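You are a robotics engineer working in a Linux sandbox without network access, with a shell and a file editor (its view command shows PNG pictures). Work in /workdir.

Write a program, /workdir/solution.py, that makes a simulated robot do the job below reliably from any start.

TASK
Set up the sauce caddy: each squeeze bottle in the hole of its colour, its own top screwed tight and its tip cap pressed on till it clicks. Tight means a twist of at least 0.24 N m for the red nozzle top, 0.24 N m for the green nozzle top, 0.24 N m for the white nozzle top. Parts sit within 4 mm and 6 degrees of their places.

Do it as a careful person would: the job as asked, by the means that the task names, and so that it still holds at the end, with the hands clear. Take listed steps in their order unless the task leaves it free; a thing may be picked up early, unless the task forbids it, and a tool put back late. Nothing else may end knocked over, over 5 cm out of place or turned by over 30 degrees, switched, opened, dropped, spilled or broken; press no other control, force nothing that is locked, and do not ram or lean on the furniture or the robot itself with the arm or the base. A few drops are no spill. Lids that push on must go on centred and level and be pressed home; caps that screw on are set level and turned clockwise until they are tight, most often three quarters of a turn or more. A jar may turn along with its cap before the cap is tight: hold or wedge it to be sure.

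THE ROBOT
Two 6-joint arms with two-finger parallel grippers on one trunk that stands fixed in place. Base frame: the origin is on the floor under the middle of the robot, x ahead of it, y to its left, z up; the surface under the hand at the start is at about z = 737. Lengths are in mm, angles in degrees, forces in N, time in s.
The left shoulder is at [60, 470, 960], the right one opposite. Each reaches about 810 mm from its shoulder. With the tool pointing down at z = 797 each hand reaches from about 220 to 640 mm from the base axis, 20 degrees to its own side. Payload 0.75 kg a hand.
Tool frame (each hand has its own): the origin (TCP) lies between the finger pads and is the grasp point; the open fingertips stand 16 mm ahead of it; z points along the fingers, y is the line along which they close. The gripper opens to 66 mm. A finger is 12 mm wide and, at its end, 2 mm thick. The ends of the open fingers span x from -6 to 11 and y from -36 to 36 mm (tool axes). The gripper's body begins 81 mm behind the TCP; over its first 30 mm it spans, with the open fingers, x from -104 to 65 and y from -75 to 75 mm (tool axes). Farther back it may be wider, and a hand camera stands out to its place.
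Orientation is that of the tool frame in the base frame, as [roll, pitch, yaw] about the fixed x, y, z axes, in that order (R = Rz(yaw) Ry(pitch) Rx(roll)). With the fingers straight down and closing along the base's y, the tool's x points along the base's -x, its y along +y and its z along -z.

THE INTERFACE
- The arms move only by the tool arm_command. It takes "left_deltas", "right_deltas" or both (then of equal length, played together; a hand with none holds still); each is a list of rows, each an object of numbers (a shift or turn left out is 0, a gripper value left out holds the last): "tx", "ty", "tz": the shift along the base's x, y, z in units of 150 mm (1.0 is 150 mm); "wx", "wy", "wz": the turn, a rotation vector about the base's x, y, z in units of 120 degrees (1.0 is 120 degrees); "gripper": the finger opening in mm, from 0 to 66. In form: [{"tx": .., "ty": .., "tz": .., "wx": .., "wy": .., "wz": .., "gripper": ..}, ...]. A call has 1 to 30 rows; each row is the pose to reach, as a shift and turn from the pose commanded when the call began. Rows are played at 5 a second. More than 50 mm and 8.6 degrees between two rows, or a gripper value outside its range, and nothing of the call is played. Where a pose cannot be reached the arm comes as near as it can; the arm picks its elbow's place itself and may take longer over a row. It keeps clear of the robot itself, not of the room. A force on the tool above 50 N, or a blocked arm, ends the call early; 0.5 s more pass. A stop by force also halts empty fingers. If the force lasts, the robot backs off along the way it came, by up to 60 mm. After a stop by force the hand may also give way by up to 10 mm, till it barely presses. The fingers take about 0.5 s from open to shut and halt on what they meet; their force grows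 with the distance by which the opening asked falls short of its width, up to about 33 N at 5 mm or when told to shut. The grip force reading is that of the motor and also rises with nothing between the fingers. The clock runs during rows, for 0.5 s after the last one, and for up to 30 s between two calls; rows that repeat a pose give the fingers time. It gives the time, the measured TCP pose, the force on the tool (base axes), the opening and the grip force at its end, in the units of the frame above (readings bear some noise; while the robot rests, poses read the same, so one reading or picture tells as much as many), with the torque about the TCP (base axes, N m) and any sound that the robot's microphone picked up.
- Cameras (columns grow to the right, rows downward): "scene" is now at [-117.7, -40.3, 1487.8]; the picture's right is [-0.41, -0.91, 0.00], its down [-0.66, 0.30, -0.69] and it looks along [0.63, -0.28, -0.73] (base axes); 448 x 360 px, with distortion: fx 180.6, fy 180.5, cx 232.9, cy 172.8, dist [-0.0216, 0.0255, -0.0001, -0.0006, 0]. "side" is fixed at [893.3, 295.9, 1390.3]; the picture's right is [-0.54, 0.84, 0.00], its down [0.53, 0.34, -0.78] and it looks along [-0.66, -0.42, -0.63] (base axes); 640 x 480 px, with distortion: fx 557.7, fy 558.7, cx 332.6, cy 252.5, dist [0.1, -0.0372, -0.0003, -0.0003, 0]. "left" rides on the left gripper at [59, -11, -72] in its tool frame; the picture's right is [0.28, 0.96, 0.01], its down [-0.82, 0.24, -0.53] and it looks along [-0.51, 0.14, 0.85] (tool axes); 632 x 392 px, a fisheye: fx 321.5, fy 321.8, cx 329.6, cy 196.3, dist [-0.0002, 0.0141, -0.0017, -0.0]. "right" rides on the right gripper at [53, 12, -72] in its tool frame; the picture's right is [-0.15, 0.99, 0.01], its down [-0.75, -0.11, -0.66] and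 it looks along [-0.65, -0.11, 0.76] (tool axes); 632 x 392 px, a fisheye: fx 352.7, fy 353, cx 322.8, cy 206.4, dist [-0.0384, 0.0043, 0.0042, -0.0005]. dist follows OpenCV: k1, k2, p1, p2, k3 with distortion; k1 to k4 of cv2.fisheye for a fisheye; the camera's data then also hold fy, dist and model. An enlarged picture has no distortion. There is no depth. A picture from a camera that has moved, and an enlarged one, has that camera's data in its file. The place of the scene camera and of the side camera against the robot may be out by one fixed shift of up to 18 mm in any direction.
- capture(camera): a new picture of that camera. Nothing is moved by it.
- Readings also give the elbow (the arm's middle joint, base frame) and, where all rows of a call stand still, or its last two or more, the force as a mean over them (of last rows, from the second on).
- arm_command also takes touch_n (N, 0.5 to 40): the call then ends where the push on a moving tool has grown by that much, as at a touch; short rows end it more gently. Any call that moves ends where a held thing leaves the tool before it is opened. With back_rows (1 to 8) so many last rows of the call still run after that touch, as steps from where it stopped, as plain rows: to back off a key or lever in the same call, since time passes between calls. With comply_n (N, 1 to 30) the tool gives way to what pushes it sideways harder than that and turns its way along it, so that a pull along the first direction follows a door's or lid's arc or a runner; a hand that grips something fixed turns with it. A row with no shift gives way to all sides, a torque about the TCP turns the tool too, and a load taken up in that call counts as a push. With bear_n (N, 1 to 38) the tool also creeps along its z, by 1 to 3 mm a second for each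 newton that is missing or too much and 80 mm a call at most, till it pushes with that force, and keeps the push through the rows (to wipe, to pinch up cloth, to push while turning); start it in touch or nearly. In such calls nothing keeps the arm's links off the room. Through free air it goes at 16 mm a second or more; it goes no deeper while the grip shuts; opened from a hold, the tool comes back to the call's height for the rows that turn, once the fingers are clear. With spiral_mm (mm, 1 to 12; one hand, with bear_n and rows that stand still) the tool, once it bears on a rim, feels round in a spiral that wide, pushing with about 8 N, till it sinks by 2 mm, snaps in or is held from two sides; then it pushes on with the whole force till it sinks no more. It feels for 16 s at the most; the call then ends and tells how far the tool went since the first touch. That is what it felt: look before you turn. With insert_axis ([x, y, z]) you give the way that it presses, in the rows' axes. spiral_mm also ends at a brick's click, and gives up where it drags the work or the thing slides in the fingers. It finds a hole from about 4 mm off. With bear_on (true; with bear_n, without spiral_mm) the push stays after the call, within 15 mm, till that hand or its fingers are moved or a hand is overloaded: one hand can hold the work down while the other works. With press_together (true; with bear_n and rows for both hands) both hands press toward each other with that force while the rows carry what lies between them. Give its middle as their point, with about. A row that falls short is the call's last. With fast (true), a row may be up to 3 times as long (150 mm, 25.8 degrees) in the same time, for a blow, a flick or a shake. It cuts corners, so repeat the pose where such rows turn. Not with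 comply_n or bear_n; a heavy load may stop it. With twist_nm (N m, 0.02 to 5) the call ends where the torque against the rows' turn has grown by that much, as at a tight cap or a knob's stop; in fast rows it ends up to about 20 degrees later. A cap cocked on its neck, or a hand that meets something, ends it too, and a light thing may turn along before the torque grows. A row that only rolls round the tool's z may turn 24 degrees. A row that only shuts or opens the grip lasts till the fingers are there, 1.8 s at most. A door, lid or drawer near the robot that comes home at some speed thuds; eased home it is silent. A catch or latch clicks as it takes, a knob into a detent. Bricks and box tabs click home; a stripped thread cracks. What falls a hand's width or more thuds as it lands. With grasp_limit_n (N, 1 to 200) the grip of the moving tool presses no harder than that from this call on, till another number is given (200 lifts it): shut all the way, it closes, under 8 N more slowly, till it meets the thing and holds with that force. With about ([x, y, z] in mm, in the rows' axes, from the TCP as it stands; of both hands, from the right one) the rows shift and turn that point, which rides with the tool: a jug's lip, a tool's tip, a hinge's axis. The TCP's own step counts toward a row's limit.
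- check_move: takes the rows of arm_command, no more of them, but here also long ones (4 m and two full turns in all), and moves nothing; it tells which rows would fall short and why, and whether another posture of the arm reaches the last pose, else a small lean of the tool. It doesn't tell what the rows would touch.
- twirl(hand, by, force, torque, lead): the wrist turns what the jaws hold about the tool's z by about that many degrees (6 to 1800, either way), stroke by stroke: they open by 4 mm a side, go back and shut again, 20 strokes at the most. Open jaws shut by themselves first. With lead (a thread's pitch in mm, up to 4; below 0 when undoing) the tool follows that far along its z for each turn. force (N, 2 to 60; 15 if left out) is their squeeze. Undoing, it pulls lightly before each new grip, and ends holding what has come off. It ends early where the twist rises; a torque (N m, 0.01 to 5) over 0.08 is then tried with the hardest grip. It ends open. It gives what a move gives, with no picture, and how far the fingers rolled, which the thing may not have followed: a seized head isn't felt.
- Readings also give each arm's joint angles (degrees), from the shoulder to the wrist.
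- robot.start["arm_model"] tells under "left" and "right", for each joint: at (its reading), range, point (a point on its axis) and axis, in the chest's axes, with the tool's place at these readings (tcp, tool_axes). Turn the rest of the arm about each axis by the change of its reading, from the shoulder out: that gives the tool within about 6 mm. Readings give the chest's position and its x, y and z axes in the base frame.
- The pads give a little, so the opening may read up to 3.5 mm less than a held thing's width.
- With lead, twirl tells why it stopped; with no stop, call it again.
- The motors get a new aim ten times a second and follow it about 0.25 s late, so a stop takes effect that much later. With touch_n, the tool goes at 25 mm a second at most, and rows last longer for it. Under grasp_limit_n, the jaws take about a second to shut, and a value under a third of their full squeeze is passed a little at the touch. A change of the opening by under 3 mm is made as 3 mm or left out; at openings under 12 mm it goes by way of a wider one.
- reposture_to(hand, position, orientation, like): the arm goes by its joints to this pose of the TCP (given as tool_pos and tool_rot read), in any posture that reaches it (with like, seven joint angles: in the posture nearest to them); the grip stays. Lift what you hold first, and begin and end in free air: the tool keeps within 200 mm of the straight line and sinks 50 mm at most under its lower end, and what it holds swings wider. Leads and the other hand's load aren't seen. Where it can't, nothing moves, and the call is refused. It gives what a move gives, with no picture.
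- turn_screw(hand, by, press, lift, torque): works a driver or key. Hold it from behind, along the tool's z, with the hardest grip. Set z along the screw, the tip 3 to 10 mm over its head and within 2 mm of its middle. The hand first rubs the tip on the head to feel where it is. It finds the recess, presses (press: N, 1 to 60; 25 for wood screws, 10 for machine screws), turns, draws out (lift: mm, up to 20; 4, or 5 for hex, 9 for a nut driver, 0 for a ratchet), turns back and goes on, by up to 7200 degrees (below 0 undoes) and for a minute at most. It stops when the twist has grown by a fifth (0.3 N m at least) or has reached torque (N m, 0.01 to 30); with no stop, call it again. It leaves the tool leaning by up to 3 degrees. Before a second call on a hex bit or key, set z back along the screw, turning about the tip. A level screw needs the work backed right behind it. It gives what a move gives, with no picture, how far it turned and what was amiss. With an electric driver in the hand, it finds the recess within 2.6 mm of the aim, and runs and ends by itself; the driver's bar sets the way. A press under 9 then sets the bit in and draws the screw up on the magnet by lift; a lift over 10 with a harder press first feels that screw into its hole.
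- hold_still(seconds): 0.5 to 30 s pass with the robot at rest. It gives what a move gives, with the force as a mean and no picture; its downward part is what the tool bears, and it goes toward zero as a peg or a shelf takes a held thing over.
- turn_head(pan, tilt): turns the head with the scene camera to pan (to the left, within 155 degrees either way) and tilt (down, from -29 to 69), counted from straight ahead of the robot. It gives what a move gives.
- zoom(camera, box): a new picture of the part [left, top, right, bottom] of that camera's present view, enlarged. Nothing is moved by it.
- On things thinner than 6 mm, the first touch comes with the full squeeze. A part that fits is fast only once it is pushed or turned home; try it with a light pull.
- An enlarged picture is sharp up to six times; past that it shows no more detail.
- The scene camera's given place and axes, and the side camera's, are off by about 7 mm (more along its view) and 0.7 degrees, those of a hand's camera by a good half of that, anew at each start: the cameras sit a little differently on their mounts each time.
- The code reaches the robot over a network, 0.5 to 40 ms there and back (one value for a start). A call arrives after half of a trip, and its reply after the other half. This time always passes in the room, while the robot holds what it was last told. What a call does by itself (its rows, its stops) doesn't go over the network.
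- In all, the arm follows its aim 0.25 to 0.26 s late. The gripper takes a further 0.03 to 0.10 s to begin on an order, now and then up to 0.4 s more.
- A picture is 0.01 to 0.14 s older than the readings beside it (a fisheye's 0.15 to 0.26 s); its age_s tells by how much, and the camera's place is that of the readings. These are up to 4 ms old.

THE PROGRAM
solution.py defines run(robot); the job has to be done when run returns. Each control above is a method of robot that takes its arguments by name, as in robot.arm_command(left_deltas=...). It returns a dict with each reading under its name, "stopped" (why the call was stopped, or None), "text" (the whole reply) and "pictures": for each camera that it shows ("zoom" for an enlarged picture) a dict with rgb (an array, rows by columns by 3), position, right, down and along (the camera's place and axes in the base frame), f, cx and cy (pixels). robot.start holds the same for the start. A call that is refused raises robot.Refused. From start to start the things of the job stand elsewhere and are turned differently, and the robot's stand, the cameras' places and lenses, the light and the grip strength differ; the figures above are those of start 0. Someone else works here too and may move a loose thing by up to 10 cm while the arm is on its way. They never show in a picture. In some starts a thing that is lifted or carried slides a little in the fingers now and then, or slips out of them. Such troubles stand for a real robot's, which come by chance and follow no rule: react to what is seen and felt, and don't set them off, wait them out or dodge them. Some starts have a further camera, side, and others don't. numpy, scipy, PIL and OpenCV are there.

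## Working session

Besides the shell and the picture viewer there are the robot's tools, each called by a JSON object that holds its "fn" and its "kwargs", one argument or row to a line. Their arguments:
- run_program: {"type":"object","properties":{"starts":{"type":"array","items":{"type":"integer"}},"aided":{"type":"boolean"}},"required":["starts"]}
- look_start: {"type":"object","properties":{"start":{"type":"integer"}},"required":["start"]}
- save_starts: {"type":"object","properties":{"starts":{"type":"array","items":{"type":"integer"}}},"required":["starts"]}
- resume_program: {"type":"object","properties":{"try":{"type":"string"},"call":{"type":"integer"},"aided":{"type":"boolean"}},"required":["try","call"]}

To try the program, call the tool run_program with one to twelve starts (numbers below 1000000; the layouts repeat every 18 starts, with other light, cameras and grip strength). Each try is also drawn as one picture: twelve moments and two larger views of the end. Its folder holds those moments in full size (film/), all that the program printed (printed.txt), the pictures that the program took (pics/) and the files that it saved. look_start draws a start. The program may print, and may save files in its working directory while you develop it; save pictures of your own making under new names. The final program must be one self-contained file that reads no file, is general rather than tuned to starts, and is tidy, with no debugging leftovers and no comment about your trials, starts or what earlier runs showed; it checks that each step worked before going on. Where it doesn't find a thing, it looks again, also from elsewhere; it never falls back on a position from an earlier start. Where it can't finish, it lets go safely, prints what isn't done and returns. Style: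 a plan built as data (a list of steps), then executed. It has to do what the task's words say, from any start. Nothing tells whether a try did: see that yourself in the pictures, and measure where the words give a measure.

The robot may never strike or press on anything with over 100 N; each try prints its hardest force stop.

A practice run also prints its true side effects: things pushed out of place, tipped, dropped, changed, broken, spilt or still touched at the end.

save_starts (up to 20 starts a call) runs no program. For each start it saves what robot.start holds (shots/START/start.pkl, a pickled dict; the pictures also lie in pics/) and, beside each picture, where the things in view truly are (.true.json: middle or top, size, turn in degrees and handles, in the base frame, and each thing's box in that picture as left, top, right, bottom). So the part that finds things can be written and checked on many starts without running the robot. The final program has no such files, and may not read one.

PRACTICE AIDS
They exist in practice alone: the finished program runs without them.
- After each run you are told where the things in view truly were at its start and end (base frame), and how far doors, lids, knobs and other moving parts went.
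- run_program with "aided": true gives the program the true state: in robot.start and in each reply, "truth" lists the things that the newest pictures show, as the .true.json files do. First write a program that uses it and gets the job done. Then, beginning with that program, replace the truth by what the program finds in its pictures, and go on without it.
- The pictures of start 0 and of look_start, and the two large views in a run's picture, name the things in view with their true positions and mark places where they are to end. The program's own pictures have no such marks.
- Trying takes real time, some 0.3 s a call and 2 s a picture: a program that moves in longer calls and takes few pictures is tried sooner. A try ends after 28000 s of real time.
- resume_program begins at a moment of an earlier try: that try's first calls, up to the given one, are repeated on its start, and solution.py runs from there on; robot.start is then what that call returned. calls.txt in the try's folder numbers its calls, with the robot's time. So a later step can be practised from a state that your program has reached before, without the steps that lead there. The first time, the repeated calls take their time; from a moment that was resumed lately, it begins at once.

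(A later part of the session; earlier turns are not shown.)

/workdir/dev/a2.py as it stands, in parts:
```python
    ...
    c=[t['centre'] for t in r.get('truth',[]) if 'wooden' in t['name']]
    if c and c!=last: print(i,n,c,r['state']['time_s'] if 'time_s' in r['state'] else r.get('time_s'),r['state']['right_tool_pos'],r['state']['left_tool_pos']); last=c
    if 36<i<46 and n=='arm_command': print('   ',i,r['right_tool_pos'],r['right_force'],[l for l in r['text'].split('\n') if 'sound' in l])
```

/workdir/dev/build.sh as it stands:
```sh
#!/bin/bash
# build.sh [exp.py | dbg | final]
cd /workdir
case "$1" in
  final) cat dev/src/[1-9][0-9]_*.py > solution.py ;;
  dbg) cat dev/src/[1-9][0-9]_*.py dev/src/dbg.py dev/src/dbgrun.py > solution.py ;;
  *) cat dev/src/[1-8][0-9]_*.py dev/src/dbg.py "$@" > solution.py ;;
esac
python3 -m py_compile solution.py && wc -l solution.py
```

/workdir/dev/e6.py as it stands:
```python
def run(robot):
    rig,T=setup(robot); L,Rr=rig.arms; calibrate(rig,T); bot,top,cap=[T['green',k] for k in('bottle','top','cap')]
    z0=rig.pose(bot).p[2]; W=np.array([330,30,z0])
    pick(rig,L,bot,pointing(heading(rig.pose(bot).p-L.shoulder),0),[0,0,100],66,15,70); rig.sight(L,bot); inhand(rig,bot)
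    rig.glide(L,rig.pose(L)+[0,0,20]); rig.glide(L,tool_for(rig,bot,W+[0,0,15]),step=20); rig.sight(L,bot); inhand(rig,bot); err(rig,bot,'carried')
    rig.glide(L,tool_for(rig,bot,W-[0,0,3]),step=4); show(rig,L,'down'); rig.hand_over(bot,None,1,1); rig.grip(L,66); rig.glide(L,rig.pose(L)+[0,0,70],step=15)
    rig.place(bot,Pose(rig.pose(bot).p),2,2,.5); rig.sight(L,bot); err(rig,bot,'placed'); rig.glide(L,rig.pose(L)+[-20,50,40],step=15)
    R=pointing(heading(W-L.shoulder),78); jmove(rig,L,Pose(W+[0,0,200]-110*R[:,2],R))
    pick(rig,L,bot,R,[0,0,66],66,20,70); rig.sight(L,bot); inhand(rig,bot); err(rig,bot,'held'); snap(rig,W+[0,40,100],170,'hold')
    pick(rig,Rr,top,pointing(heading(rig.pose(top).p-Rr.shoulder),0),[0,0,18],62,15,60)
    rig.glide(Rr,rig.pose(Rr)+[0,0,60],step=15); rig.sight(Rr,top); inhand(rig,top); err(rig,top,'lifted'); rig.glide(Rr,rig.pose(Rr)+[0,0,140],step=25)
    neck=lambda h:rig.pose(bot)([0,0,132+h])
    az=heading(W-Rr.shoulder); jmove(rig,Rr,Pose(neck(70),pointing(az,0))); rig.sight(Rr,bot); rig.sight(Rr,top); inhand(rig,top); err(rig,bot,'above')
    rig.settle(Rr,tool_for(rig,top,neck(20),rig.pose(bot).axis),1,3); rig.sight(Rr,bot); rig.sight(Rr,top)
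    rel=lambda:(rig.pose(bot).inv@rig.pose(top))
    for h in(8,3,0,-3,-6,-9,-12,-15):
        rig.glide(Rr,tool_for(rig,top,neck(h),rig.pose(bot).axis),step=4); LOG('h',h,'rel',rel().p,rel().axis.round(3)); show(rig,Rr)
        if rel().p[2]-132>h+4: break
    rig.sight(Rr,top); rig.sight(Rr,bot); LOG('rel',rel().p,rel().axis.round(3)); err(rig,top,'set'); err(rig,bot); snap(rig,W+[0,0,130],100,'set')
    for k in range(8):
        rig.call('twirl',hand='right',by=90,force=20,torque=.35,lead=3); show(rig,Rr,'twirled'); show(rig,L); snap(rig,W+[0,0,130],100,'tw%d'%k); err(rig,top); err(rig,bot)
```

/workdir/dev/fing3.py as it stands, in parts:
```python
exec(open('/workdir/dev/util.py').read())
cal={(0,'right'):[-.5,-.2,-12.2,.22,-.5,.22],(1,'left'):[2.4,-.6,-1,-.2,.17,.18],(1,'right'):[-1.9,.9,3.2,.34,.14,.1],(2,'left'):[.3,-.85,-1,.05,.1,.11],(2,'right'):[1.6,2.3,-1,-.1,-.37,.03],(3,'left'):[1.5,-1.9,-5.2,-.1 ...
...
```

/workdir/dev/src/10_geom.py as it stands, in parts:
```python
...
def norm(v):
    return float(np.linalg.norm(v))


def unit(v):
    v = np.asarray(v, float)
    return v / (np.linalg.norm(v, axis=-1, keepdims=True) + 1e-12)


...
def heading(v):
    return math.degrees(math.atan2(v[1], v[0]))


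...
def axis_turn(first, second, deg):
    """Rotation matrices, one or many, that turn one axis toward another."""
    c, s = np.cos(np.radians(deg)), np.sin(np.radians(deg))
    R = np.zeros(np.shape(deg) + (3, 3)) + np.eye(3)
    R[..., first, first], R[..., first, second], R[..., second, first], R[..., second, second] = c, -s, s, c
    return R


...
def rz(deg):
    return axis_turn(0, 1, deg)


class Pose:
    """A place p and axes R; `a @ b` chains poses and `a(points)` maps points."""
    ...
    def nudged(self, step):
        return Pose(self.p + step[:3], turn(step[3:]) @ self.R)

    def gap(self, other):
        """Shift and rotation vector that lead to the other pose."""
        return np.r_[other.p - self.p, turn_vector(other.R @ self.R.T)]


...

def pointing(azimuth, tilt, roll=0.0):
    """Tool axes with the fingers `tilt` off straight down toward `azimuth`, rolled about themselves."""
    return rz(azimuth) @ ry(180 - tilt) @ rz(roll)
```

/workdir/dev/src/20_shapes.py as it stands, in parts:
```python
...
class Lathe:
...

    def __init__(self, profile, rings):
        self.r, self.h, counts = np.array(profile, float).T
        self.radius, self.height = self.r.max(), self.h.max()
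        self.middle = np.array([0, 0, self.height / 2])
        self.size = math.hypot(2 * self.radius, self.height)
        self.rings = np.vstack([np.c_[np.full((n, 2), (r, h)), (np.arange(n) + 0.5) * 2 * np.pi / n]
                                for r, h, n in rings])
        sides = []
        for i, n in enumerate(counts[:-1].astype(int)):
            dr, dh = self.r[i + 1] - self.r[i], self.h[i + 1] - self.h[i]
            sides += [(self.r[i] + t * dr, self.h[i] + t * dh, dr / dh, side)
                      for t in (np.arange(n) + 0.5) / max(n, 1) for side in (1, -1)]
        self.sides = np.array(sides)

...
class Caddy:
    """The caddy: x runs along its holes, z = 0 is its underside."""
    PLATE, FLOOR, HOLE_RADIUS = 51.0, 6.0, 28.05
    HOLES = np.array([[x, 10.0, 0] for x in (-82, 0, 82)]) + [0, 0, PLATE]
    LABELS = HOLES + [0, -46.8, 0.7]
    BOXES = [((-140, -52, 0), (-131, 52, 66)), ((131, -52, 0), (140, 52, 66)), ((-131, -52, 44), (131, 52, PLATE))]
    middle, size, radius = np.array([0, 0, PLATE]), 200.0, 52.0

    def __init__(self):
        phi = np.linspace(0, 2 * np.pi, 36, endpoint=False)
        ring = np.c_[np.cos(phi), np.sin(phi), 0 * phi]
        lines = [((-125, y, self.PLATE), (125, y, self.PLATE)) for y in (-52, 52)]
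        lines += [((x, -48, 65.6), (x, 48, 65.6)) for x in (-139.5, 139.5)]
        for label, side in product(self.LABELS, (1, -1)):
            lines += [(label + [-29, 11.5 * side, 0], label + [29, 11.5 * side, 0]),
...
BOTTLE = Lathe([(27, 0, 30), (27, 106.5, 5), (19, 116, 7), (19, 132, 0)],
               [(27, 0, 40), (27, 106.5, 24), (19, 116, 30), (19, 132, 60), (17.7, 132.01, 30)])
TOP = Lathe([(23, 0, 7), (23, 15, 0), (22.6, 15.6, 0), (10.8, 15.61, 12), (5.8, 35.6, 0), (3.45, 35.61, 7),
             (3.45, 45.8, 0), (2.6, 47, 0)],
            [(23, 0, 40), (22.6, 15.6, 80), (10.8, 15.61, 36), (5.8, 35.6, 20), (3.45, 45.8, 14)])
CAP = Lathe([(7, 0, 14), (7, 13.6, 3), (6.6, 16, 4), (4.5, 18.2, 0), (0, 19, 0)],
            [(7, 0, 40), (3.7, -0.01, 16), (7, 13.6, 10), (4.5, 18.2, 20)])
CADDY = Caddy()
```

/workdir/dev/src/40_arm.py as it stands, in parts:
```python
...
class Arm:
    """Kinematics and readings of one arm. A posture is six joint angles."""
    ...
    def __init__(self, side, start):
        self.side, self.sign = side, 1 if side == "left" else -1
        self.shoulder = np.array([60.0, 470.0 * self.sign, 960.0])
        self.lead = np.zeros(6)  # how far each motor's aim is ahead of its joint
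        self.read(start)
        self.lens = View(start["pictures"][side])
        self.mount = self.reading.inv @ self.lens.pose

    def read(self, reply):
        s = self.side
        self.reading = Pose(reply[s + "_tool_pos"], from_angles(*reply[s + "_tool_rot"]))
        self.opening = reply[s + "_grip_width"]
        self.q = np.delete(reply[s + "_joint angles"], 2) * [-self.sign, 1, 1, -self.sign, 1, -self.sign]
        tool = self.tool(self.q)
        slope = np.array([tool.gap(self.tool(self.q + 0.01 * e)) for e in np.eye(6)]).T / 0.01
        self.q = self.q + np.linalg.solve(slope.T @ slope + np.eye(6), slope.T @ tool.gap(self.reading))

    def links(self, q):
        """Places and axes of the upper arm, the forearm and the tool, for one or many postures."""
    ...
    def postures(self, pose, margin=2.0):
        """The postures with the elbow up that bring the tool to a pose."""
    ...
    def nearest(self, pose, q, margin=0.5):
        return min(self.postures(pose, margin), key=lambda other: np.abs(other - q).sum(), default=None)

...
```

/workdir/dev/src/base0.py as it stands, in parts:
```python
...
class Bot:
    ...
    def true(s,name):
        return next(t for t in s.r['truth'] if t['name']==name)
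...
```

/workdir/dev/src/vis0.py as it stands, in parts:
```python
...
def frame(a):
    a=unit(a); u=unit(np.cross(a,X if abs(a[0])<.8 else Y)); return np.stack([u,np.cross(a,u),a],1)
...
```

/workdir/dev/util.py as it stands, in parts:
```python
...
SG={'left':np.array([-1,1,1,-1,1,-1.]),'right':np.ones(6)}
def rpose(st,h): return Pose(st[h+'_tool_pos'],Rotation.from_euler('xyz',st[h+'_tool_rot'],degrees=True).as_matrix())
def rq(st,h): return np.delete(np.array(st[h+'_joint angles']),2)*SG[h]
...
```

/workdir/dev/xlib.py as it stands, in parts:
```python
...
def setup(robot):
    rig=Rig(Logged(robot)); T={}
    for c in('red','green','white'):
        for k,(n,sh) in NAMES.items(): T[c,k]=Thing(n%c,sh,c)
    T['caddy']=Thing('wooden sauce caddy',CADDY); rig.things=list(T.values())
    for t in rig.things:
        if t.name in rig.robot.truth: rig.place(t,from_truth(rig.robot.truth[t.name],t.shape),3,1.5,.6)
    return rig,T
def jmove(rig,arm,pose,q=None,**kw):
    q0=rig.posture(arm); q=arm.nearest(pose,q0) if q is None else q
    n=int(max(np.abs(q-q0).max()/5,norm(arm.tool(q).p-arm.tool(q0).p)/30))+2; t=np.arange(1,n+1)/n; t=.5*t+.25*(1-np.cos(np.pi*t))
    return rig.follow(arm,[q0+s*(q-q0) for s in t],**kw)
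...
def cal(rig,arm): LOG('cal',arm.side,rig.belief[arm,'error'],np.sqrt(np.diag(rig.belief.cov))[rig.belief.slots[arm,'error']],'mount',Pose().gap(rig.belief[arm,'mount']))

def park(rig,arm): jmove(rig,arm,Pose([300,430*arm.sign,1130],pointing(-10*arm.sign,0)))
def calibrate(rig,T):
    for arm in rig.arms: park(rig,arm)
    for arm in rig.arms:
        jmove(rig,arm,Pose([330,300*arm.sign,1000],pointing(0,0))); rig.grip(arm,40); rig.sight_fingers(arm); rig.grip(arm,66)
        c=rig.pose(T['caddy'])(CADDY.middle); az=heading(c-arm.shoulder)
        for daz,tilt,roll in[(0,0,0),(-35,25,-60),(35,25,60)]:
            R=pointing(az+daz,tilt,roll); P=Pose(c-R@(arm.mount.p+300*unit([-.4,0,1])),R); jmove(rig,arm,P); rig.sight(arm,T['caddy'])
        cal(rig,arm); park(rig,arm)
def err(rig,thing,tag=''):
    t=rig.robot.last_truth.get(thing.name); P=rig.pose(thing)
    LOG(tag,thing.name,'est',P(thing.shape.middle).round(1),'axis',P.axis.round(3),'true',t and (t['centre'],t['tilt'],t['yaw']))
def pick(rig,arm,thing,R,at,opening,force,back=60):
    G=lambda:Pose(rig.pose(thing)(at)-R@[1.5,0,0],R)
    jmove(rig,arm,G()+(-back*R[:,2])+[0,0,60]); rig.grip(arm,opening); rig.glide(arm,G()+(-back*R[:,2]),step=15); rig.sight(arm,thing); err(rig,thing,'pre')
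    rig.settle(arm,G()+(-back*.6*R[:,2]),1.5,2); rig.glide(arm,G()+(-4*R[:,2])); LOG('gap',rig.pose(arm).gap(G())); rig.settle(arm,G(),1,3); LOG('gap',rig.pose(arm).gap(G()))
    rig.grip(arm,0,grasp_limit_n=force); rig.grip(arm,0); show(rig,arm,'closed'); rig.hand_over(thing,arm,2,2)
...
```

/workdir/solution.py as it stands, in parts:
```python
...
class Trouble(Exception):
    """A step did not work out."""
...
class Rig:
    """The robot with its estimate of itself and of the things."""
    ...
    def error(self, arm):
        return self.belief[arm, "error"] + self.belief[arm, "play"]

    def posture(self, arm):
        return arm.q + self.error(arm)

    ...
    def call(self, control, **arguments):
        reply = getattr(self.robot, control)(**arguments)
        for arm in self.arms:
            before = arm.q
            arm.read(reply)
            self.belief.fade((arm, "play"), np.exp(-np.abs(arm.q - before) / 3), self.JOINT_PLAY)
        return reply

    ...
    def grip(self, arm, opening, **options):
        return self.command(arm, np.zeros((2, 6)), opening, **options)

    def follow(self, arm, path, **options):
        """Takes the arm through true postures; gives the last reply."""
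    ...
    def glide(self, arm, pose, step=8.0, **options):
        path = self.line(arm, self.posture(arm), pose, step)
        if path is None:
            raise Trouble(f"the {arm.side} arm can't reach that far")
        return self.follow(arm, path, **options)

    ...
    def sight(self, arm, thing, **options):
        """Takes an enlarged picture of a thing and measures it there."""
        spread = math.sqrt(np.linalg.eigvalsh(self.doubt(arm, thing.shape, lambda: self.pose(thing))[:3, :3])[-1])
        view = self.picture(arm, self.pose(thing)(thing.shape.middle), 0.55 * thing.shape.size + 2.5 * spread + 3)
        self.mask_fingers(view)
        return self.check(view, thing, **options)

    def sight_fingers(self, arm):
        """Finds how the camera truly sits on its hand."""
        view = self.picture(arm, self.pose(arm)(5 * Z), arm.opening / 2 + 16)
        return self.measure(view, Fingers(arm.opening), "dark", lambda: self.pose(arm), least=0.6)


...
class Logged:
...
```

View /workdir/dev/m.png

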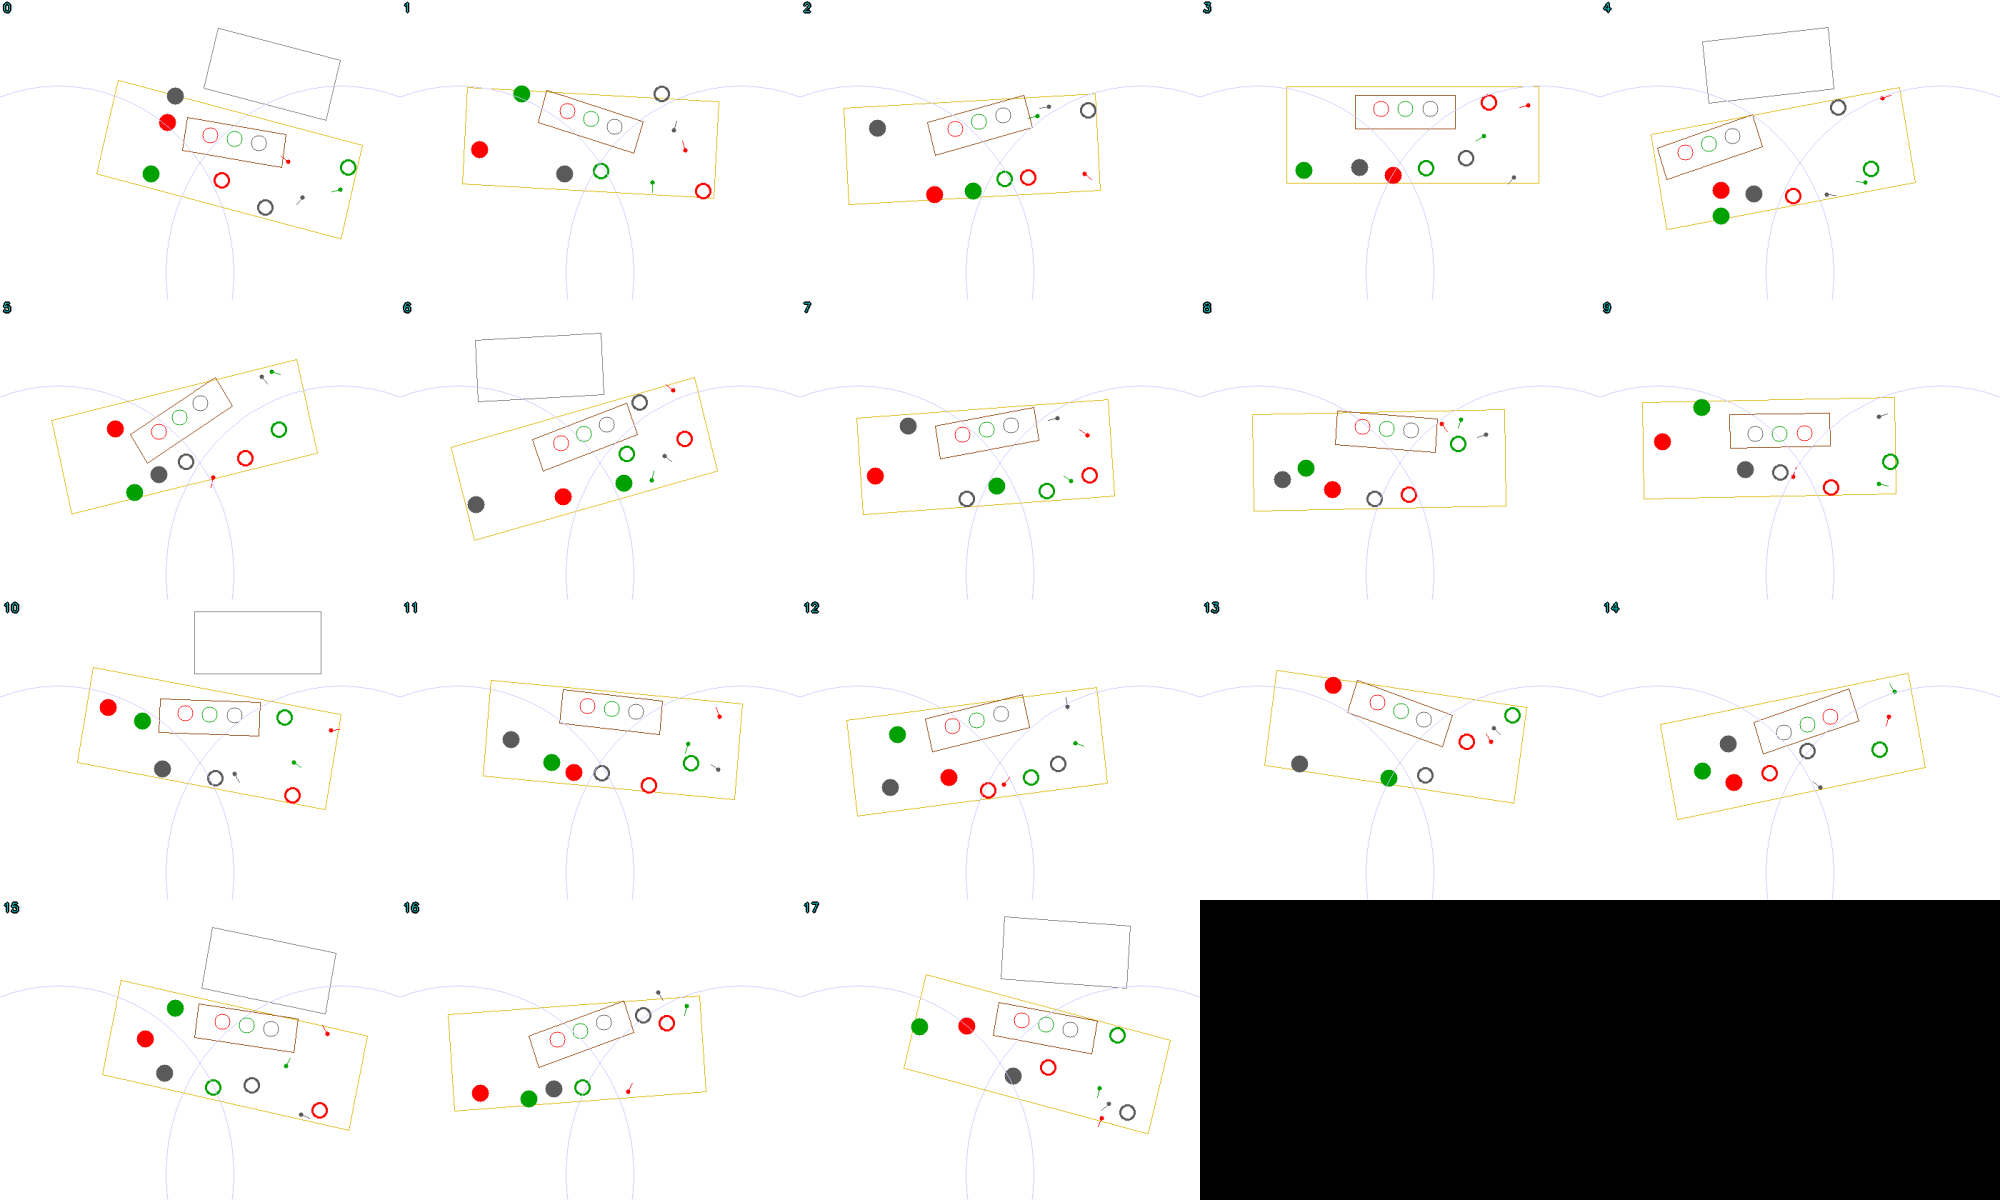

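```bash
cd /workdir && cat > dev/src/70_plan.py <<'EOF'


# ---------------------------------------------------------------- room to move

class Solid:
    """A box, or a cylinder about z, between two corners in some frame."""

    def __init__(self, frame, low, high, round_=False):
        self.pose = frame @ Pose(np.add(low, high) / 2)
        self.half, self.round = np.abs(np.subtract(high, low)) / 2, round_

    def distance(self, points):
        local = np.abs((points - self.pose.p) @ self.pose.R)
        over = local - self.half
        if self.round:
            over[..., 0], over[..., 1] = np.hypot(local[..., 0], local[..., 1]) - self.half[0], -1e3
        return np.linalg.norm(np.maximum(over, 0), axis=-1) + np.minimum(over.max(-1), 0)


def skin(low, high, spacing):
    """Points all over the surface of a box."""
    grid = np.array(list(product(*[np.linspace(a, b, int((b - a) / spacing) + 2) for a, b in zip(low, high)])))
    return grid[((grid == low) | (grid == high)).any(1)]


class Planner(Rig):
    """Finds postures and ways that keep the arms clear of everything."""
    BODY = [((-42, -79, -118), (36, 79, -66)), ((-110, -32, -145), (-42, 32, -75)), ((36, -36, -118), (72, 36, -55)),
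            ((-44, -48, -230), (44, 48, -118))]
    FOREARM = (-36, -40, -30), (36, 40, 300)
    BODY_POINTS, FOREARM_POINTS = np.vstack([skin(*box, 30) for box in BODY]), skin(*FOREARM, 45)
    FINGER_POINTS = np.linspace(Rig.FINGER[:-4], Rig.FINGER[4:], 3).reshape(-1, 3)

    def __init__(self, robot):
        super().__init__(robot)
        self.fixtures = [Solid(Pose(), (-400, -800, 0), (140, 800, 845))]
        self.fixtures += [Solid(Pose(arm.shoulder), (-90, -90, -200), (90, 90, 50), True) for arm in self.arms]
        self.home = {arm: arm.postures(Pose([300, 430 * arm.sign, 1130], pointing(-10 * arm.sign, 0)))[0]
                     for arm in self.arms}

    def carried(self, thing, item):
        return thing is item or thing.parent is item or (isinstance(thing.parent, Thing)
                                                         and self.carried(thing.parent, item))

    def arm_solids(self, arm, q, opening):
        _, fore, tool = (Pose(*link) for link in arm.links(q))
        solids = [Solid(tool, *box) for box in self.BODY] + [Solid(fore, *self.FOREARM)]
        for near, side in product((0, 4, 8), ([1, 1, 1], [1, -1, 1])):
            corners = (self.FINGER[near:near + 8] + Y * opening / 2) * side
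            solids.append(Solid(tool, corners.min(0), corners.max(0)))
        return solids

    def obstacles(self, arm, without=()):
        """All that the arm could run into, but for some things (with what they carry) or the other arm."""
        solids = list(self.fixtures)
        for thing in self.things:
            if thing.known and not any(self.carried(thing, item) for item in (arm, *without)):
                solids += [Solid(self.pose(thing), *solid) for solid in thing.shape.solids]
        for other in self.arms:
            if other is not arm and other not in without:
                solids += self.arm_solids(other, self.posture(other), other.opening)
        return solids

    def load(self, arm):
        """Points on what the hand holds, in its own frame."""
        return np.vstack([np.zeros((0, 3))] + [(self.pose(arm).inv @ self.pose(thing))(thing.shape.hull)
                                               for thing in self.things if thing.known and self.carried(thing, arm)])

    def room(self, arm, postures, solids, opening=None, load=()):
        """For each posture, how near the arm and its load come to any of the solids."""
        finger = self.FINGER_POINTS + Y * (arm.opening if opening is None else opening) / 2
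        hand = np.vstack([self.BODY_POINTS, finger, finger * [1, -1, 1], np.reshape(load, (-1, 3))])
        _, fore, tool = arm.links(np.atleast_2d(postures))
        points = np.concatenate([local @ R.transpose(0, 2, 1) + p[:, None]
                                 for local, (p, R) in ((hand, tool), (self.FOREARM_POINTS, fore))], 1)
        least = np.full(len(points), 60.0)
        for solid in solids:
            near = solid.distance(tool[0] - 90 * tool[1][..., 2]) < 330
            near |= solid.distance(fore[0] + 150 * fore[1][..., 2]) < 230
            if near.any():
                least[near] = np.minimum(least[near], solid.distance(points[near]).min(1))
        return least

    def options(self, arm, pose, margin=6.0):
        """The usable postures for a pose, each with a measure of how awkward it is."""
        return [(q, max(0, 22 - abs(q[4])) + max(0, abs(q[3]) - 60) / 8 + max(0, abs(q[5]) - 100) / 15
                 + max(0, 34 - q[2]) / 2)
                for q in arm.postures(pose, margin) if abs(q[3]) < 110 and abs(q[4]) > 10]

    def route(self, arm, goal, wanted=30.0):
        """Postures on a way to the goal that keeps `wanted` clear, or as nearly as its ends allow."""
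        start, solids, load = self.posture(arm), self.obstacles(arm), self.load(arm)
        ends = self.room(arm, [start, goal], solids, load=load)
        rise, rng = np.array([0, -1, 0, 0, 1, 0]), np.random.default_rng(0)
        ways = [[start + a * rise, goal + b * rise]
                for a, b in sorted(product((0, 7, 15, 25), repeat=2), key=sum)]
        ways += [[start + a * rise, self.home[arm], goal + b * rise] for a, b in product((0, 10, 25), repeat=2)]
        ways += [[q + rng.normal(size=6) * [10, 8, 12, 10, 15, 15] + 12 * rise for q in (start, goal)]
                 for _ in range(60)]
        best = -math.inf, None
        for vias in ways:
            path = [start]
            for q in [np.clip(q, arm.LOW + 15, arm.HIGH - 15) if np.abs(q - start).max() * np.abs(q - goal).max() > 0
                      else q for q in vias] + [goal]:
                count = math.ceil(np.abs((q - path[-1]) / [2.5, 2.5, 3.5, 6, 6, 7]).max())
                path += list(np.linspace(path[-1], q, count + 1)[1:])
            tcp = arm.links(path)[2][0]
            needed = np.minimum(wanted, np.minimum(*[end - 3 + 0.15 * np.linalg.norm(tcp - tcp[i], axis=1)
                                                     for end, i in zip(ends, (0, -1))]))
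            spare = (self.room(arm, path, solids, load=load) - needed).min()
            best = max(best, (spare, path), key=lambda item: item[0])
            if spare >= 0:
                break
        if best[0] < -0.4 * wanted:
            raise Trouble(f"the {arm.side} arm finds no clear way")
        return best[1][1:] or [goal]

    def travel(self, arm, goal):
        reply = self.follow(arm, self.route(arm, goal))
        if np.abs(self.posture(arm) - goal).max() > 12 and not reply["stopped"]:
            q = goal - self.error(arm)
            reply = self.call("reposture_to", hand=arm.side, position=list(arm.tool(q).p),
                              orientation=to_angles(arm.tool(q).R), like=list(np.insert(q * arm.signs, 2, 0)))
            arm.lead = np.zeros(6)
        if reply["stopped"] or norm(self.pose(arm).p - arm.tool(goal).p) > 25:
            raise Trouble(f"the {arm.side} arm was held up on its way")

    def park(self, arm):
        if np.abs(self.posture(arm) - self.home[arm]).max() > 8:
            self.travel(arm, self.home[arm])

    def choose(self, arm, candidates, solids, opening, least=3.0, load=()):
        """Of (cost, poses in a row) the cheapest that can be passed with room to spare: (cost, postures) or None."""
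        ranked = []
        for cost, poses in candidates:
            for q, awkward in self.options(arm, poses[0]):
                ranked.append((cost + awkward, q, poses))
        best = None
        for cost, q, poses in sorted(ranked, key=lambda item: item[0]):
            if best and cost >= best[0]:
                break
            row = [q]
            for pose in poses[1:]:
                row.append(arm.nearest(pose, row[-1], 5))
                if row[-1] is None or np.abs(row[-1] - row[-2]).max() > 50:
                    break
            else:
                between = np.linspace(row[:-1] or row, row[1:] or row, 4).reshape(-1, 6)
                room = self.room(arm, between, solids, opening, load).min()
                cost += max(0, least + 12 - room) * 1.5
                if room >= least and (not best or cost < best[0]):
                    best = cost, row
        return best
EOF
python3 - <<'EOF'
p='/workdir/dev/src/20_shapes.py'; s=open(p).read()
s=s.replace('''    def __init__(self, profile, rings):
        self.r''','''    def __init__(self, profile, rings, cylinders):
        self.solids = [((-r, -r, low), (r, r, high), True) for r, low, high in cylinders]
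        self.hull = np.array([rz(phi) @ [r, 0, h] for r, low, high in cylinders for phi in range(0, 360, 45)
                              for h in np.linspace(low, high, 2 + int((high - low) / 30))])
        self.r''')
s=s.replace("(17.7, 132.01, 30)])","(17.7, 132.01, 30)],\n               [(27, 0, 112), (19, 112, 132)])")
s=s.replace("(3.45, 45.8, 14)])","(3.45, 45.8, 14)],\n            [(23, 0, 15.6), (9, 15.6, 47)])")
s=s.replace("(4.5, 18.2, 20)])","(4.5, 18.2, 20)], [(7, 0, 19)])")
s=s.replace('''    middle, size, radius =''','''    solids = [((-140, -52, 0), (140, 52, PLATE)), ((-168, -52, 0), (-130, 52, 67)), ((130, -52, 0), (168, 52, 67))]
    middle, size, radius =''')
open(p,'w').write(s)
p='/workdir/dev/src/10_geom.py'; s=open(p).read()
s=s.replace('''def pointing(''','''def to_angles(R):
    return [heading([R[2, 2], R[2, 1]]), math.degrees(math.asin(np.clip(-R[2, 0], -1, 1))), heading(R[:, 0])]


def pointing(''')
open(p,'w').write(s)
p='/workdir/dev/src/40_arm.py'; s=open(p).read()
s=s.replace('''        self.lead = np.zeros(6)  #''','''        self.signs = np.array([-self.sign, 1, 1, -self.sign, 1, -self.sign])
        self.lead = np.zeros(6)  #''').replace("* [-self.sign, 1, 1, -self.sign, 1, -self.sign]\n","* self.signs\n")
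open(p,'w').write(s)
p='/workdir/dev/xlib.py'; s=open(p).read()
s=s.replace("rig=Rig(Logged(robot))","rig=Planner(Logged(robot))")
s=s.replace("    return rig,T\n","""    b=rig.robot.truth['yellow drying board']; B=Pose(np.array(b['centre'])+[0,0,5],rz(b['yaw'])); rig.board=B
    rig.fixtures+=[Solid(B,(-2000,-210,-100),(2000,1000,-10)),Solid(B,(-420,-150,-50),(420,150,-2)),Solid(B@Pose([0,172,-10],axis_turn(1,2,-20)),(-340,0,0),(340,200,300))]
    return rig,T
""")
a=s.index('def park('); b=s.index('def err(')
s=s[:a]+'''def calibrate(rig,T):
    for arm in rig.arms: jmove(rig,arm,None,rig.home[arm])
    for arm in rig.arms:
        rig.travel(arm,arm.postures(Pose([330,300*arm.sign,1020],pointing(0,0)))[0]); rig.grip(arm,40); rig.sight_fingers(arm); rig.grip(arm,66)
        c=rig.pose(T['caddy'])(CADDY.middle); az=heading(c-arm.shoulder)
        for daz,roll in[(0,180),(-35,-80),(35,80)]:
            cands=[]
            for tilt,d,far in product(range(10,70,10),(0,-15,15),(280,340)):
                R=pointing(az+daz+d,tilt,roll); cands.append((tilt/10+abs(d)/10+far/100,[Pose(c-R@(arm.mount.p+far*unit([-.4,0,1])),R)]))
            b=rig.choose(arm,cands,rig.obstacles(arm),66,45)
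            if b: rig.travel(arm,b[1][0]); rig.sight(arm,T['caddy'])
        cal(rig,arm); rig.park(arm)
'''+s[b:]
s=s.replace("jmove(rig,arm,G()+(-back*R[:,2])+[0,0,60]); rig.grip(arm,opening); rig.glide(arm,G()+(-back*R[:,2]),step=15);","rig.grip(arm,opening); rig.travel(arm,rig.options(arm,G()+(-back*R[:,2]))[0][0]);")
open(p,'w').write(s)
p='/workdir/dev/e6.py'; s=open(p).read()
s=s.replace("; jmove(rig,L,Pose(W+[0,0,200]-110*R[:,2],R))","").replace("jmove(rig,Rr,Pose(neck(70),pointing(az,0)))","rig.travel(Rr,rig.options(Rr,Pose(neck(80),pointing(az,0)))[0][0])").replace("; rig.glide(Rr,rig.pose(Rr)+[0,0,140],step=25)","").replace("W=np.array([330,30,z0])","W=np.array([330,20,z0])")
open(p,'w').write(s)
EOF
cat > dev/mock.py <<'EOF'
"""kinematic dry run: python3 dev/mock.py START  (no pictures; every sighting succeeds)"""
import sys,os,pickle,json,glob,numpy as np,time
s=int(sys.argv[1]); os.makedirs('/tmp/mock',exist_ok=True); src=open('/workdir/solution.py').read(); os.chdir('/tmp/mock')
for f in glob.glob('*'): os.remove(f)
G={}; exec(compile(src,'/workdir/solution.py','exec'),G); globals().update({k:v for k,v in G.items() if not k.startswith('__')})
st=pickle.load(open(f'/workdir/shots/{s}/start.pkl','rb')); T={}
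for f in glob.glob(f'/workdir/shots/{s}/pics/*.true.json'):
    d=json.load(open(f)); T.update({t['name']:t for t in (d if isinstance(d,list) else d.get('things',d))})
st['truth']=list(T.values())
class Fake:
    class Refused(Exception): pass
    def __init__(s): s.start=st; s.r={k:v for k,v in st.items() if k not in('pictures','truth')}; s.r['text']=''; s.r['stopped']=None; s.arms={h:Arm(h,st) for h in('left','right')}; s.q={h:a.q for h,a in s.arms.items()}
    def arm_command(s,**kw):
        for h,a in s.arms.items():
            P0=a.tool(s.q[h]); last=np.zeros(6); rows=kw.get(h+'_deltas',[]); assert len(rows)<=30
            for row in rows:
                d=np.array([row.get(k,0) for k in('tx','ty','tz','wx','wy','wz')])*np.repeat([150,120],3); g=P0.nudged(last).gap(P0.nudged(d)); last=d
                assert norm(g[:3])<=50 and (norm(g[3:])<=8.6 or norm(g[:3])<1e-6),g
                q=a.nearest(P0.nudged(d),s.q[h],0); s.q[h]=s.q[h] if q is None else q
                if 'gripper' in row: s.r[h+'_grip_width']=row['gripper']
            P=a.tool(s.q[h]); s.r[h+'_tool_pos']=list(P.p); s.r[h+'_tool_rot']=to_angles(P.R); s.r[h+'_joint angles']=list(np.insert(s.q[h]*a.signs,2,0))
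        return dict(s.r)
    def __getattr__(s,n): return lambda **kw: dict(s.r,pictures={'zoom':st['pictures']['scene']})
Arm.band=lambda s,q:np.zeros(6)
Rig.sight=lambda s,*a,**k:True; Rig.sight_fingers=lambda s,*a,**k:True; G['snap']=lambda *a:None
t=time.time(); G['run'](Fake()); print('done %.1fs'%(time.time()-t))
EOF
dev/build.sh dev/xlib.py dev/e6.py && python3 dev/mock.py 0
```

```text
1089 solution.py
done 0.6s
```

{"fn": "run_program", "kwargs": {
  "starts": [0],
  "aided": true
}}

```text
start 0: the program crashed; ended at 34 s after 12 calls; force stops 0; side effects: none; picture: runs/010_start0/film.png
truly, at the start (base frame, mm): wooden sauce caddy middle [468.0, -115.0, 780.0], turned -99.0 degrees; red squeeze bottle middle [530.0, 109.0, 813.0], turned -104.0 degrees; green squeeze bottle middle [370.0, 162.0, 813.0], turned -96.0 degrees; white squeeze bottle middle [612.0, 82.0, 813.0], turned 138.0 degrees; red nozzle top middle [350.0, -72.0, 770.0], turned -143.0 degrees; red tip cap middle [408.0, -294.0, 754.0], turned 54.0 degrees; green nozzle top middle [391.0, -493.0, 770.0], turned -129.0 degrees; green tip cap middle [321.0, -468.0, 754.0], turned 103.0 degrees; white nozzle top middle [266.0, -218.0, 770.0], turned 95.0 degrees; white tip cap middle [297.0, -342.0, 754.0], turned 141.0 degrees; yellow drying board middle [415.0, -99.0, 742.0], turned -104.0 degrees; sauce caddy leaflet middle [680.0, -240.0, 869.0], turned -104.0 degrees
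truly, at the end (base frame, mm): wooden sauce caddy middle [468.0, -115.0, 780.0], turned -99.0 degrees; red squeeze bottle middle [530.0, 109.0, 813.0], turned -104.0 degrees; green squeeze bottle middle [370.0, 162.0, 813.0], turned -96.0 degrees; white squeeze bottle middle [612.0, 82.0, 813.0], turned 138.0 degrees; red nozzle top middle [350.0, -72.0, 770.0], turned -143.0 degrees; red tip cap middle [408.0, -294.0, 754.0], turned 54.0 degrees; green nozzle top middle [391.0, -493.0, 770.0], turned -129.0 degrees; green tip cap middle [321.0, -468.0, 754.0], turned 103.0 degrees; white nozzle top middle [266.0, -218.0, 770.0], turned 95.0 degrees; white tip cap middle [297.0, -342.0, 754.0], turned 141.0 degrees; yellow drying board middle [415.0, -99.0, 742.0], turned -104.0 degrees; sauce caddy leaflet middle [680.0, -240.0, 869.0], turned -104.0 degrees
Traceback (most recent call last):
  File "solution.py", line 1070, in run
    rig,T=setup(robot); L,Rr=rig.arms; calibrate(rig,T); bot,top,cap=[T['green',k] for k in('bottle','top','cap')]
                                       ~~~~~~~~~^^^^^^^
  File "solution.py", line 1048, in calibrate
    if b: rig.travel(arm,b[1][0]); rig.sight(arm,T['caddy'])
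          ~~~~~~~~~~^^^^^^^^^^^^^
  File "solution.py", line 938, in travel
    raise Trouble(f"the {arm.side} arm was held up on its way")
<run_path>.Trouble: the left arm was held up on its way
```

```bash
cd /workdir && cut -c1-360 runs/010_start0/log.txt; tail -5 runs/010_start0/printed.txt
```

```text
    v001 #5 left Fingers ok 0.92 n81 s1.5 moved [ 0.8 -1.5 -3.3 -0.4 -0.2 -0.2] d97 0.1s
    v002 #9 left wooden sauce caddy ok 0.77 n268 s1.0 moved [ 4.2  4.6 -2.5  2.1 -1.3 -1.7] d273 0.3s
  #11 arm_command None ['left hand out of reach, approached as far as the arm can: row 16 (row 16: the arm is stretched; short by 4.0 mm and 4.0 degrees)']
    if b: rig.travel(arm,b[1][0]); rig.sight(arm,T['caddy'])
          ~~~~~~~~~~^^^^^^^^^^^^^
  File "solution.py", line 938, in travel
    raise Trouble(f"the {arm.side} arm was held up on its way")
<run_path>.Trouble: the left arm was held up on its way
```

```bash
cd /workdir && python3 - <<'EOF'
exec(open('/workdir/dev/util.py').read())
L=load(10,0,False); arm=Arm('left',load(10,0)[0][2])
for i in range(7,13):
    n,kw,r=L[i]; print(i,n,r.get('stopped'),rq(r['state'],'left'),r['state']['left_tool_pos'],r['state']['time_s'])
    if n=='arm_command' and i>=10:
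        P=rpose(L[i-1][2]['state'],'left'); q=rq(L[i-1][2]['state'],'left')
        for k,row in enumerate(kw['left_deltas']):
            d=np.array([row.get(k,0) for k in('tx','ty','tz','wx','wy','wz')])*np.repeat([150,120],3); q2=arm.nearest(P.nudged(d),q,0)
            if k%3==0 or q2 is None: print('   ',k+1,q2)
            q=q if q2 is None else q2
EOF
```

```text
7 arm_command None [-54.2  16.6  93.6  29.7  44.5  73.5] [417.9, 91.7, 963.2] 18.3
8 arm_command None [-65.2  27.8  87.1  44.3  27.8 121.8] [369.9, -44.3, 936.4] 21.8
9 capture None [-65.2  27.8  87.1  44.3  27.8 121.8] [369.9, -44.3, 936.4] 21.8
10 arm_command None [-55.8  41.5  45.4   8.9  74.3  17.5] [425.6, -15.7, 974.7] 28.7Traceback (most recent call last):
  File "<stdin>", line 6, in <module>
  File "<string>", line 15, in rpose
NameError: name 'Rotation' is not defined
```

```bash
cd /workdir && sed -i "s/Rotation.from_euler('xyz',st\[h+'_tool_rot'\],degrees=True).as_matrix()/from_angles(*st[h+'_tool_rot'])/; 1a from scipy.optimize import least_squares" dev/util.py && python3 - <<'EOF'
exec(open('/workdir/dev/util.py').read())
L=load(10,0,False); arm=Arm('left',load(10,0)[0][2])
for i in range(10,13):
    n,kw,r=L[i]; print(i,n,r.get('stopped'),rq(r['state'],'left'),r['state']['left_tool_pos'],r['state']['time_s'],kw if n!='arm_command' else '')
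    if n=='arm_command' and i>=10:
        P=rpose(L[i-1][2]['state'],'left'); q=rq(L[i-1][2]['state'],'left')
        for k,row in enumerate(kw['left_deltas']):
            d=np.array([row.get(k,0) for k in('tx','ty','tz','wx','wy','wz')])*np.repeat([150,120],3); q2=arm.nearest(P.nudged(d),q,0)
            if k%3==0 or q2 is None: print('   ',k+1,q2)
            q=q if q2 is None else q2
EOF
```

```text
10 arm_command None [-55.8  41.5  45.4   8.9  74.3  17.5] [425.6, -15.7, 974.7] 28.7 
    1 [-64.68  28.04  86.09  42.96  29.25 118.33]
    4 [-63.62  29.04  82.69  39.43  33.49 107.64]
    7 [-62.68  30.05  79.25  35.91  37.55  97.05]
    10 [-61.73  31.08  75.77  32.32  41.63  86.53]
    13 [-60.77  32.11  72.25  28.69  45.72  76.05]
    16 [-59.79  33.17  68.7   25.03  49.83  65.6 ]
    19 [-58.8   34.23  65.13  21.36  53.93  55.16]
    22 [-57.79  35.31  61.52  17.67  58.04  44.71]
    25 [-56.78  36.39  57.91  13.96  62.14  34.26]
    28 [-55.75  37.49  54.28  10.25  66.23  23.79]
11 arm_command None [-50.2  53.7  14.1 -11.1 100.6 -37.8] [410.6, -10.2, 1010.8] 32.4 
    1 [-55.44  41.88  44.07   7.54  75.74  13.99]
    4 [-54.25  43.57  39.28   3.39  80.44   3.59]
    7 [-53.06  45.32  34.38  -0.78  85.09  -6.98]
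    10 [-51.88  47.22  29.24  -4.98  89.73 -17.76]
    13 [-50.72  49.41  23.52  -9.23  94.53 -28.8 ]
    16 [-49.58  53.07  14.87 -13.62 100.62 -40.46]
12 reposture_to None [-50.2  45.2  35.6 -11.7  87.7 -38.9] [406.5, -9.6, 985.1] 33.7 {'hand': 'left', 'position': [np.float64(406.9553772132839), np.float64(-7.429098885257147), np.float64(1015.0836072623164)], 'orientation': [-161.5584014348255, 4.18754764696651, 168.7660087321726], 'like': [np.float64(50.05402534647695), np.float64(41.73940583826883), np.float64(0.0), np.float64(36.701595972534385), np.float64(11.734537010677357), np.float64(86.69910220518898), np.float64(38.99499758366412)]}
```

```bash
cd /workdir && python3 - <<'EOF'
exec(open('/workdir/dev/util.py').read())
for run,h in((10,'left'),(6,'right')):
    L=load(run,0,False); arm=Arm(h,load(10,0)[0][2]); cmd=rpose(L[0][2]['state'],h); k=0; pq=arm.q
    for i,(n,kw,r) in enumerate(L):
        if n=='arm_command' and h+'_deltas' in kw:
            row=kw[h+'_deltas'][-1]; d=np.array([row.get(k,0) for k in('tx','ty','tz','wx','wy','wz')])*np.repeat([150,120],3); cmd=cmd.nudged(d); arm.read(r['state']); qc=arm.nearest(cmd,arm.q,0); k+=1
            if run==10 or k%8==1 or norm(d)>60: print(i,len(kw[h+'_deltas']),'gap',arm.reading.gap(cmd).round(1),'lead',None if qc is None else (qc-arm.q).round(1),'dq',(arm.q-pq).round(0),r['state']['time_s'])
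            pq=arm.q
EOF
```

```text
1 17 gap [-5.   1.8 -7.8  1.1 -0.4 -0.3] lead [-0.7 -1.5  2.8  1.2 -1.5 -0.2] dq [ 47. -54.  40.  -1.  13.  56.] 4.0
3 12 gap [ -0.2  -0.3 -13.3   1.3   0.8  -0. ] lead [-0.5  1.3  1.2  0.7 -1.2 -0.7] dq [-24.  13.  11.   1. -23. -33.] 9.2
4 2 gap [ -0.2  -0.2 -12.9   1.3   0.7  -0. ] lead [-0.5  1.2  1.2  0.7 -1.2 -0.6] dq [-0.  0. -0.  0.  0. -0.] 10.4
6 2 gap [ -0.4   0.1 -12.5   1.2   0.7  -0. ] lead [-0.5  1.1  1.2  0.7 -1.2 -0.6] dq [-0.  0. -0.  0. -0. -0.] 11.7
7 30 gap [ 1.5 -5.5 -3.8 -1.3 -2.5 -0.7] lead [-0.6  0.2  1.6  4.1 -3.5 -3.8] dq [-22.  24. -13.  29. -37. 106.] 18.3
8 15 gap [ 0.4 -5.1 -2.2 -2.  -1.  -1.7] lead [ 0.3  0.2  1.2  3.8 -3.9 -3.3] dq [-11.  11.  -6.  15. -17.  48.] 21.8
10 30 gap [ 1.5 -0.3 -3.4 -0.1 -1.3  1.2] lead [-0.4 -0.4  1.7  1.7 -1.8 -2. ] dq [   9.   14.  -42.  -35.   47. -104.] 28.7
11 17 gap [-0.8 -0.3  0.2  0.1  2.4  3.1] lead None dq [  6.  12. -31. -20.  26. -55.] 32.4
2 9 gap [-6.3 -1.4 -2.4 -0.4  0.1  0.2] lead [ 0.2 -1.3  1.5 -0.4 -0.2 -0.1] dq [-10. -28.  17.   0.  11. -19.] 6.3
138 11 gap [ 1.5  1.1 -7.4 -0.5  0.9 -0.1] lead [-0.   1.4 -0.1  0.1 -0.4  0.1] dq [ 24.  16.  19.  -2. -35.  34.] 174.2
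146 3 gap [ 1.   0.3 -7.3 -0.1  1.  -0.2] lead [-0.3  1.2  0.1  0.4 -0.5 -0.2] dq [-0.  0.  0.  0. -0.  0.] 182.2
154 3 gap [ 1.8 -0.   2.9  0.9 -0.6 -0.1] lead [-0.4 -0.6  0.1  0.4 -0.5 -0.4] dq [-0. -0.  0.  0. -1. -0.] 190.7
162 4 gap [ 1.6  0.3 -7.5 -0.1  1.   0.3] lead [-0.4  1.3  0.   0.4 -0.5 -0.8] dq [ 1.  0.  1. -0. -1.  1.] 199.9
170 3 gap [ 3.   2.4  6.8  1.2 -0.9  0. ] lead [-0.2 -0.7 -0.6  0.5 -0.1 -0.5] dq [ 0. -0. -0. -0.  1.  0.] 208.7
178 2 gap [ 3.1  1.8 -3.3  0.   0.6 -0.2] lead [-0.3  1.1 -0.6  0.4 -0.  -0.2] dq [ 1.  0. -0. -0.  0.  0.] 217.4
186 3 gap [ 1.5  0.7  2.3  0.6 -0.5  0.1] lead [-0.2 -0.4 -0.   0.3 -0.4 -0.4] dq [-0.  0.  0.  0. -0.  0.] 226.8
187 17 gap [ 2.   0.8 -0.3 -0.5  0.1  0.4] lead [-0.   1.  -1.8 -0.2  1.2 -0.4] dq [ 20.  42. -69.   1.  27. -25.] 230.7
194 2 gap [-0.3  0.1 23.2  1.4 -1.8 -0.3] lead [ 0.2 -1.8 -1.2 -0.6  0.7  0.4] dq [ 0. -0. -0. -0.  1. -0.] 238.2
202 3 gap [ 1.8 -1.3 14.1  0.8 -0.8 -0.2] lead [-0.2 -0.9 -1.2 -0.1  0.8 -0. ] dq [-0.  0. -2.  0.  1. -0.] 247.2
210 3 gap [ 1.1 -1.5 19.   1.5 -1.4 -0.3] lead [-0.2 -2.  -0.1 -0.1 -0.   0.1] dq [-0.  0.  0. -0. -1.  0.] 256.3
218 2 gap [ 1.2 -1.1 19.9  1.2 -1.7  0. ] lead [ 0.  -1.8 -0.7 -0.5  0.4 -0. ] dq [ 0. -1.  0. -0. -0. -0.] 266.1
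226 3 gap [ 2.3  0.4 -1.  -0.4  0.2 -0.3] lead [-0.1  1.  -1.5 -0.1  1.   0.2] dq [ 0.  0. -1. -0.  1.  0.] 274.9
230 25 gap [ 0.6 -0.9 12.9  1.  -1.2 -0.6] lead [ 0.2 -1.3 -0.1  3.  -0.4 -2.7] dq [  -6.  -32.   73.    5. -109.  -12.] 282.9
235 3 gap [ 4.1  1.9 -0.2 -0.1  0.1 -0.6] lead [ 0.1  0.7 -1.   2.6  0.4 -2.2] dq [-0.  0. -0.  1.  0. -1.] 288.9
243 3 gap [-0.5  1.3 10.4  0.5 -0.8 -0.3] lead [ 0.4 -0.9 -0.4  2.2  0.3 -2. ] dq [ 0. -0.  0.  4. -1. -3.] 297.9
251 3 gap [ 2.6  1.3 -4.7 -0.5  0.5 -0.7] lead [ 0.2  0.9 -0.6  2.7  0.3 -2.3] dq [-0.  1.  0. -1.  0.  1.] 306.7
259 3 gap [ 0.3  1.2 13.   0.8 -1.3 -0.2] lead [ 0.3 -1.1 -0.3  1.4 -0.2 -1.5] dq [ 0.  0.  0.  0. -0. -1.] 315.8
267 3 gap [ 1.1 -0.8 10.   0.7 -0.5 -0.4] lead [-0.  -1.1 -0.3  1.2  0.5 -0.9] dq [-0.  0. -0. -0.  0.  0.] 325.3
275 28 gap [-2.6  0.8  2.7 -0.3 -0.9  0.1] lead [ 0.6 -0.9  0.2 -0.4 -0.2  0.4] dq [-38. -28. -25.  -6. 122.   6.] 339.5
```

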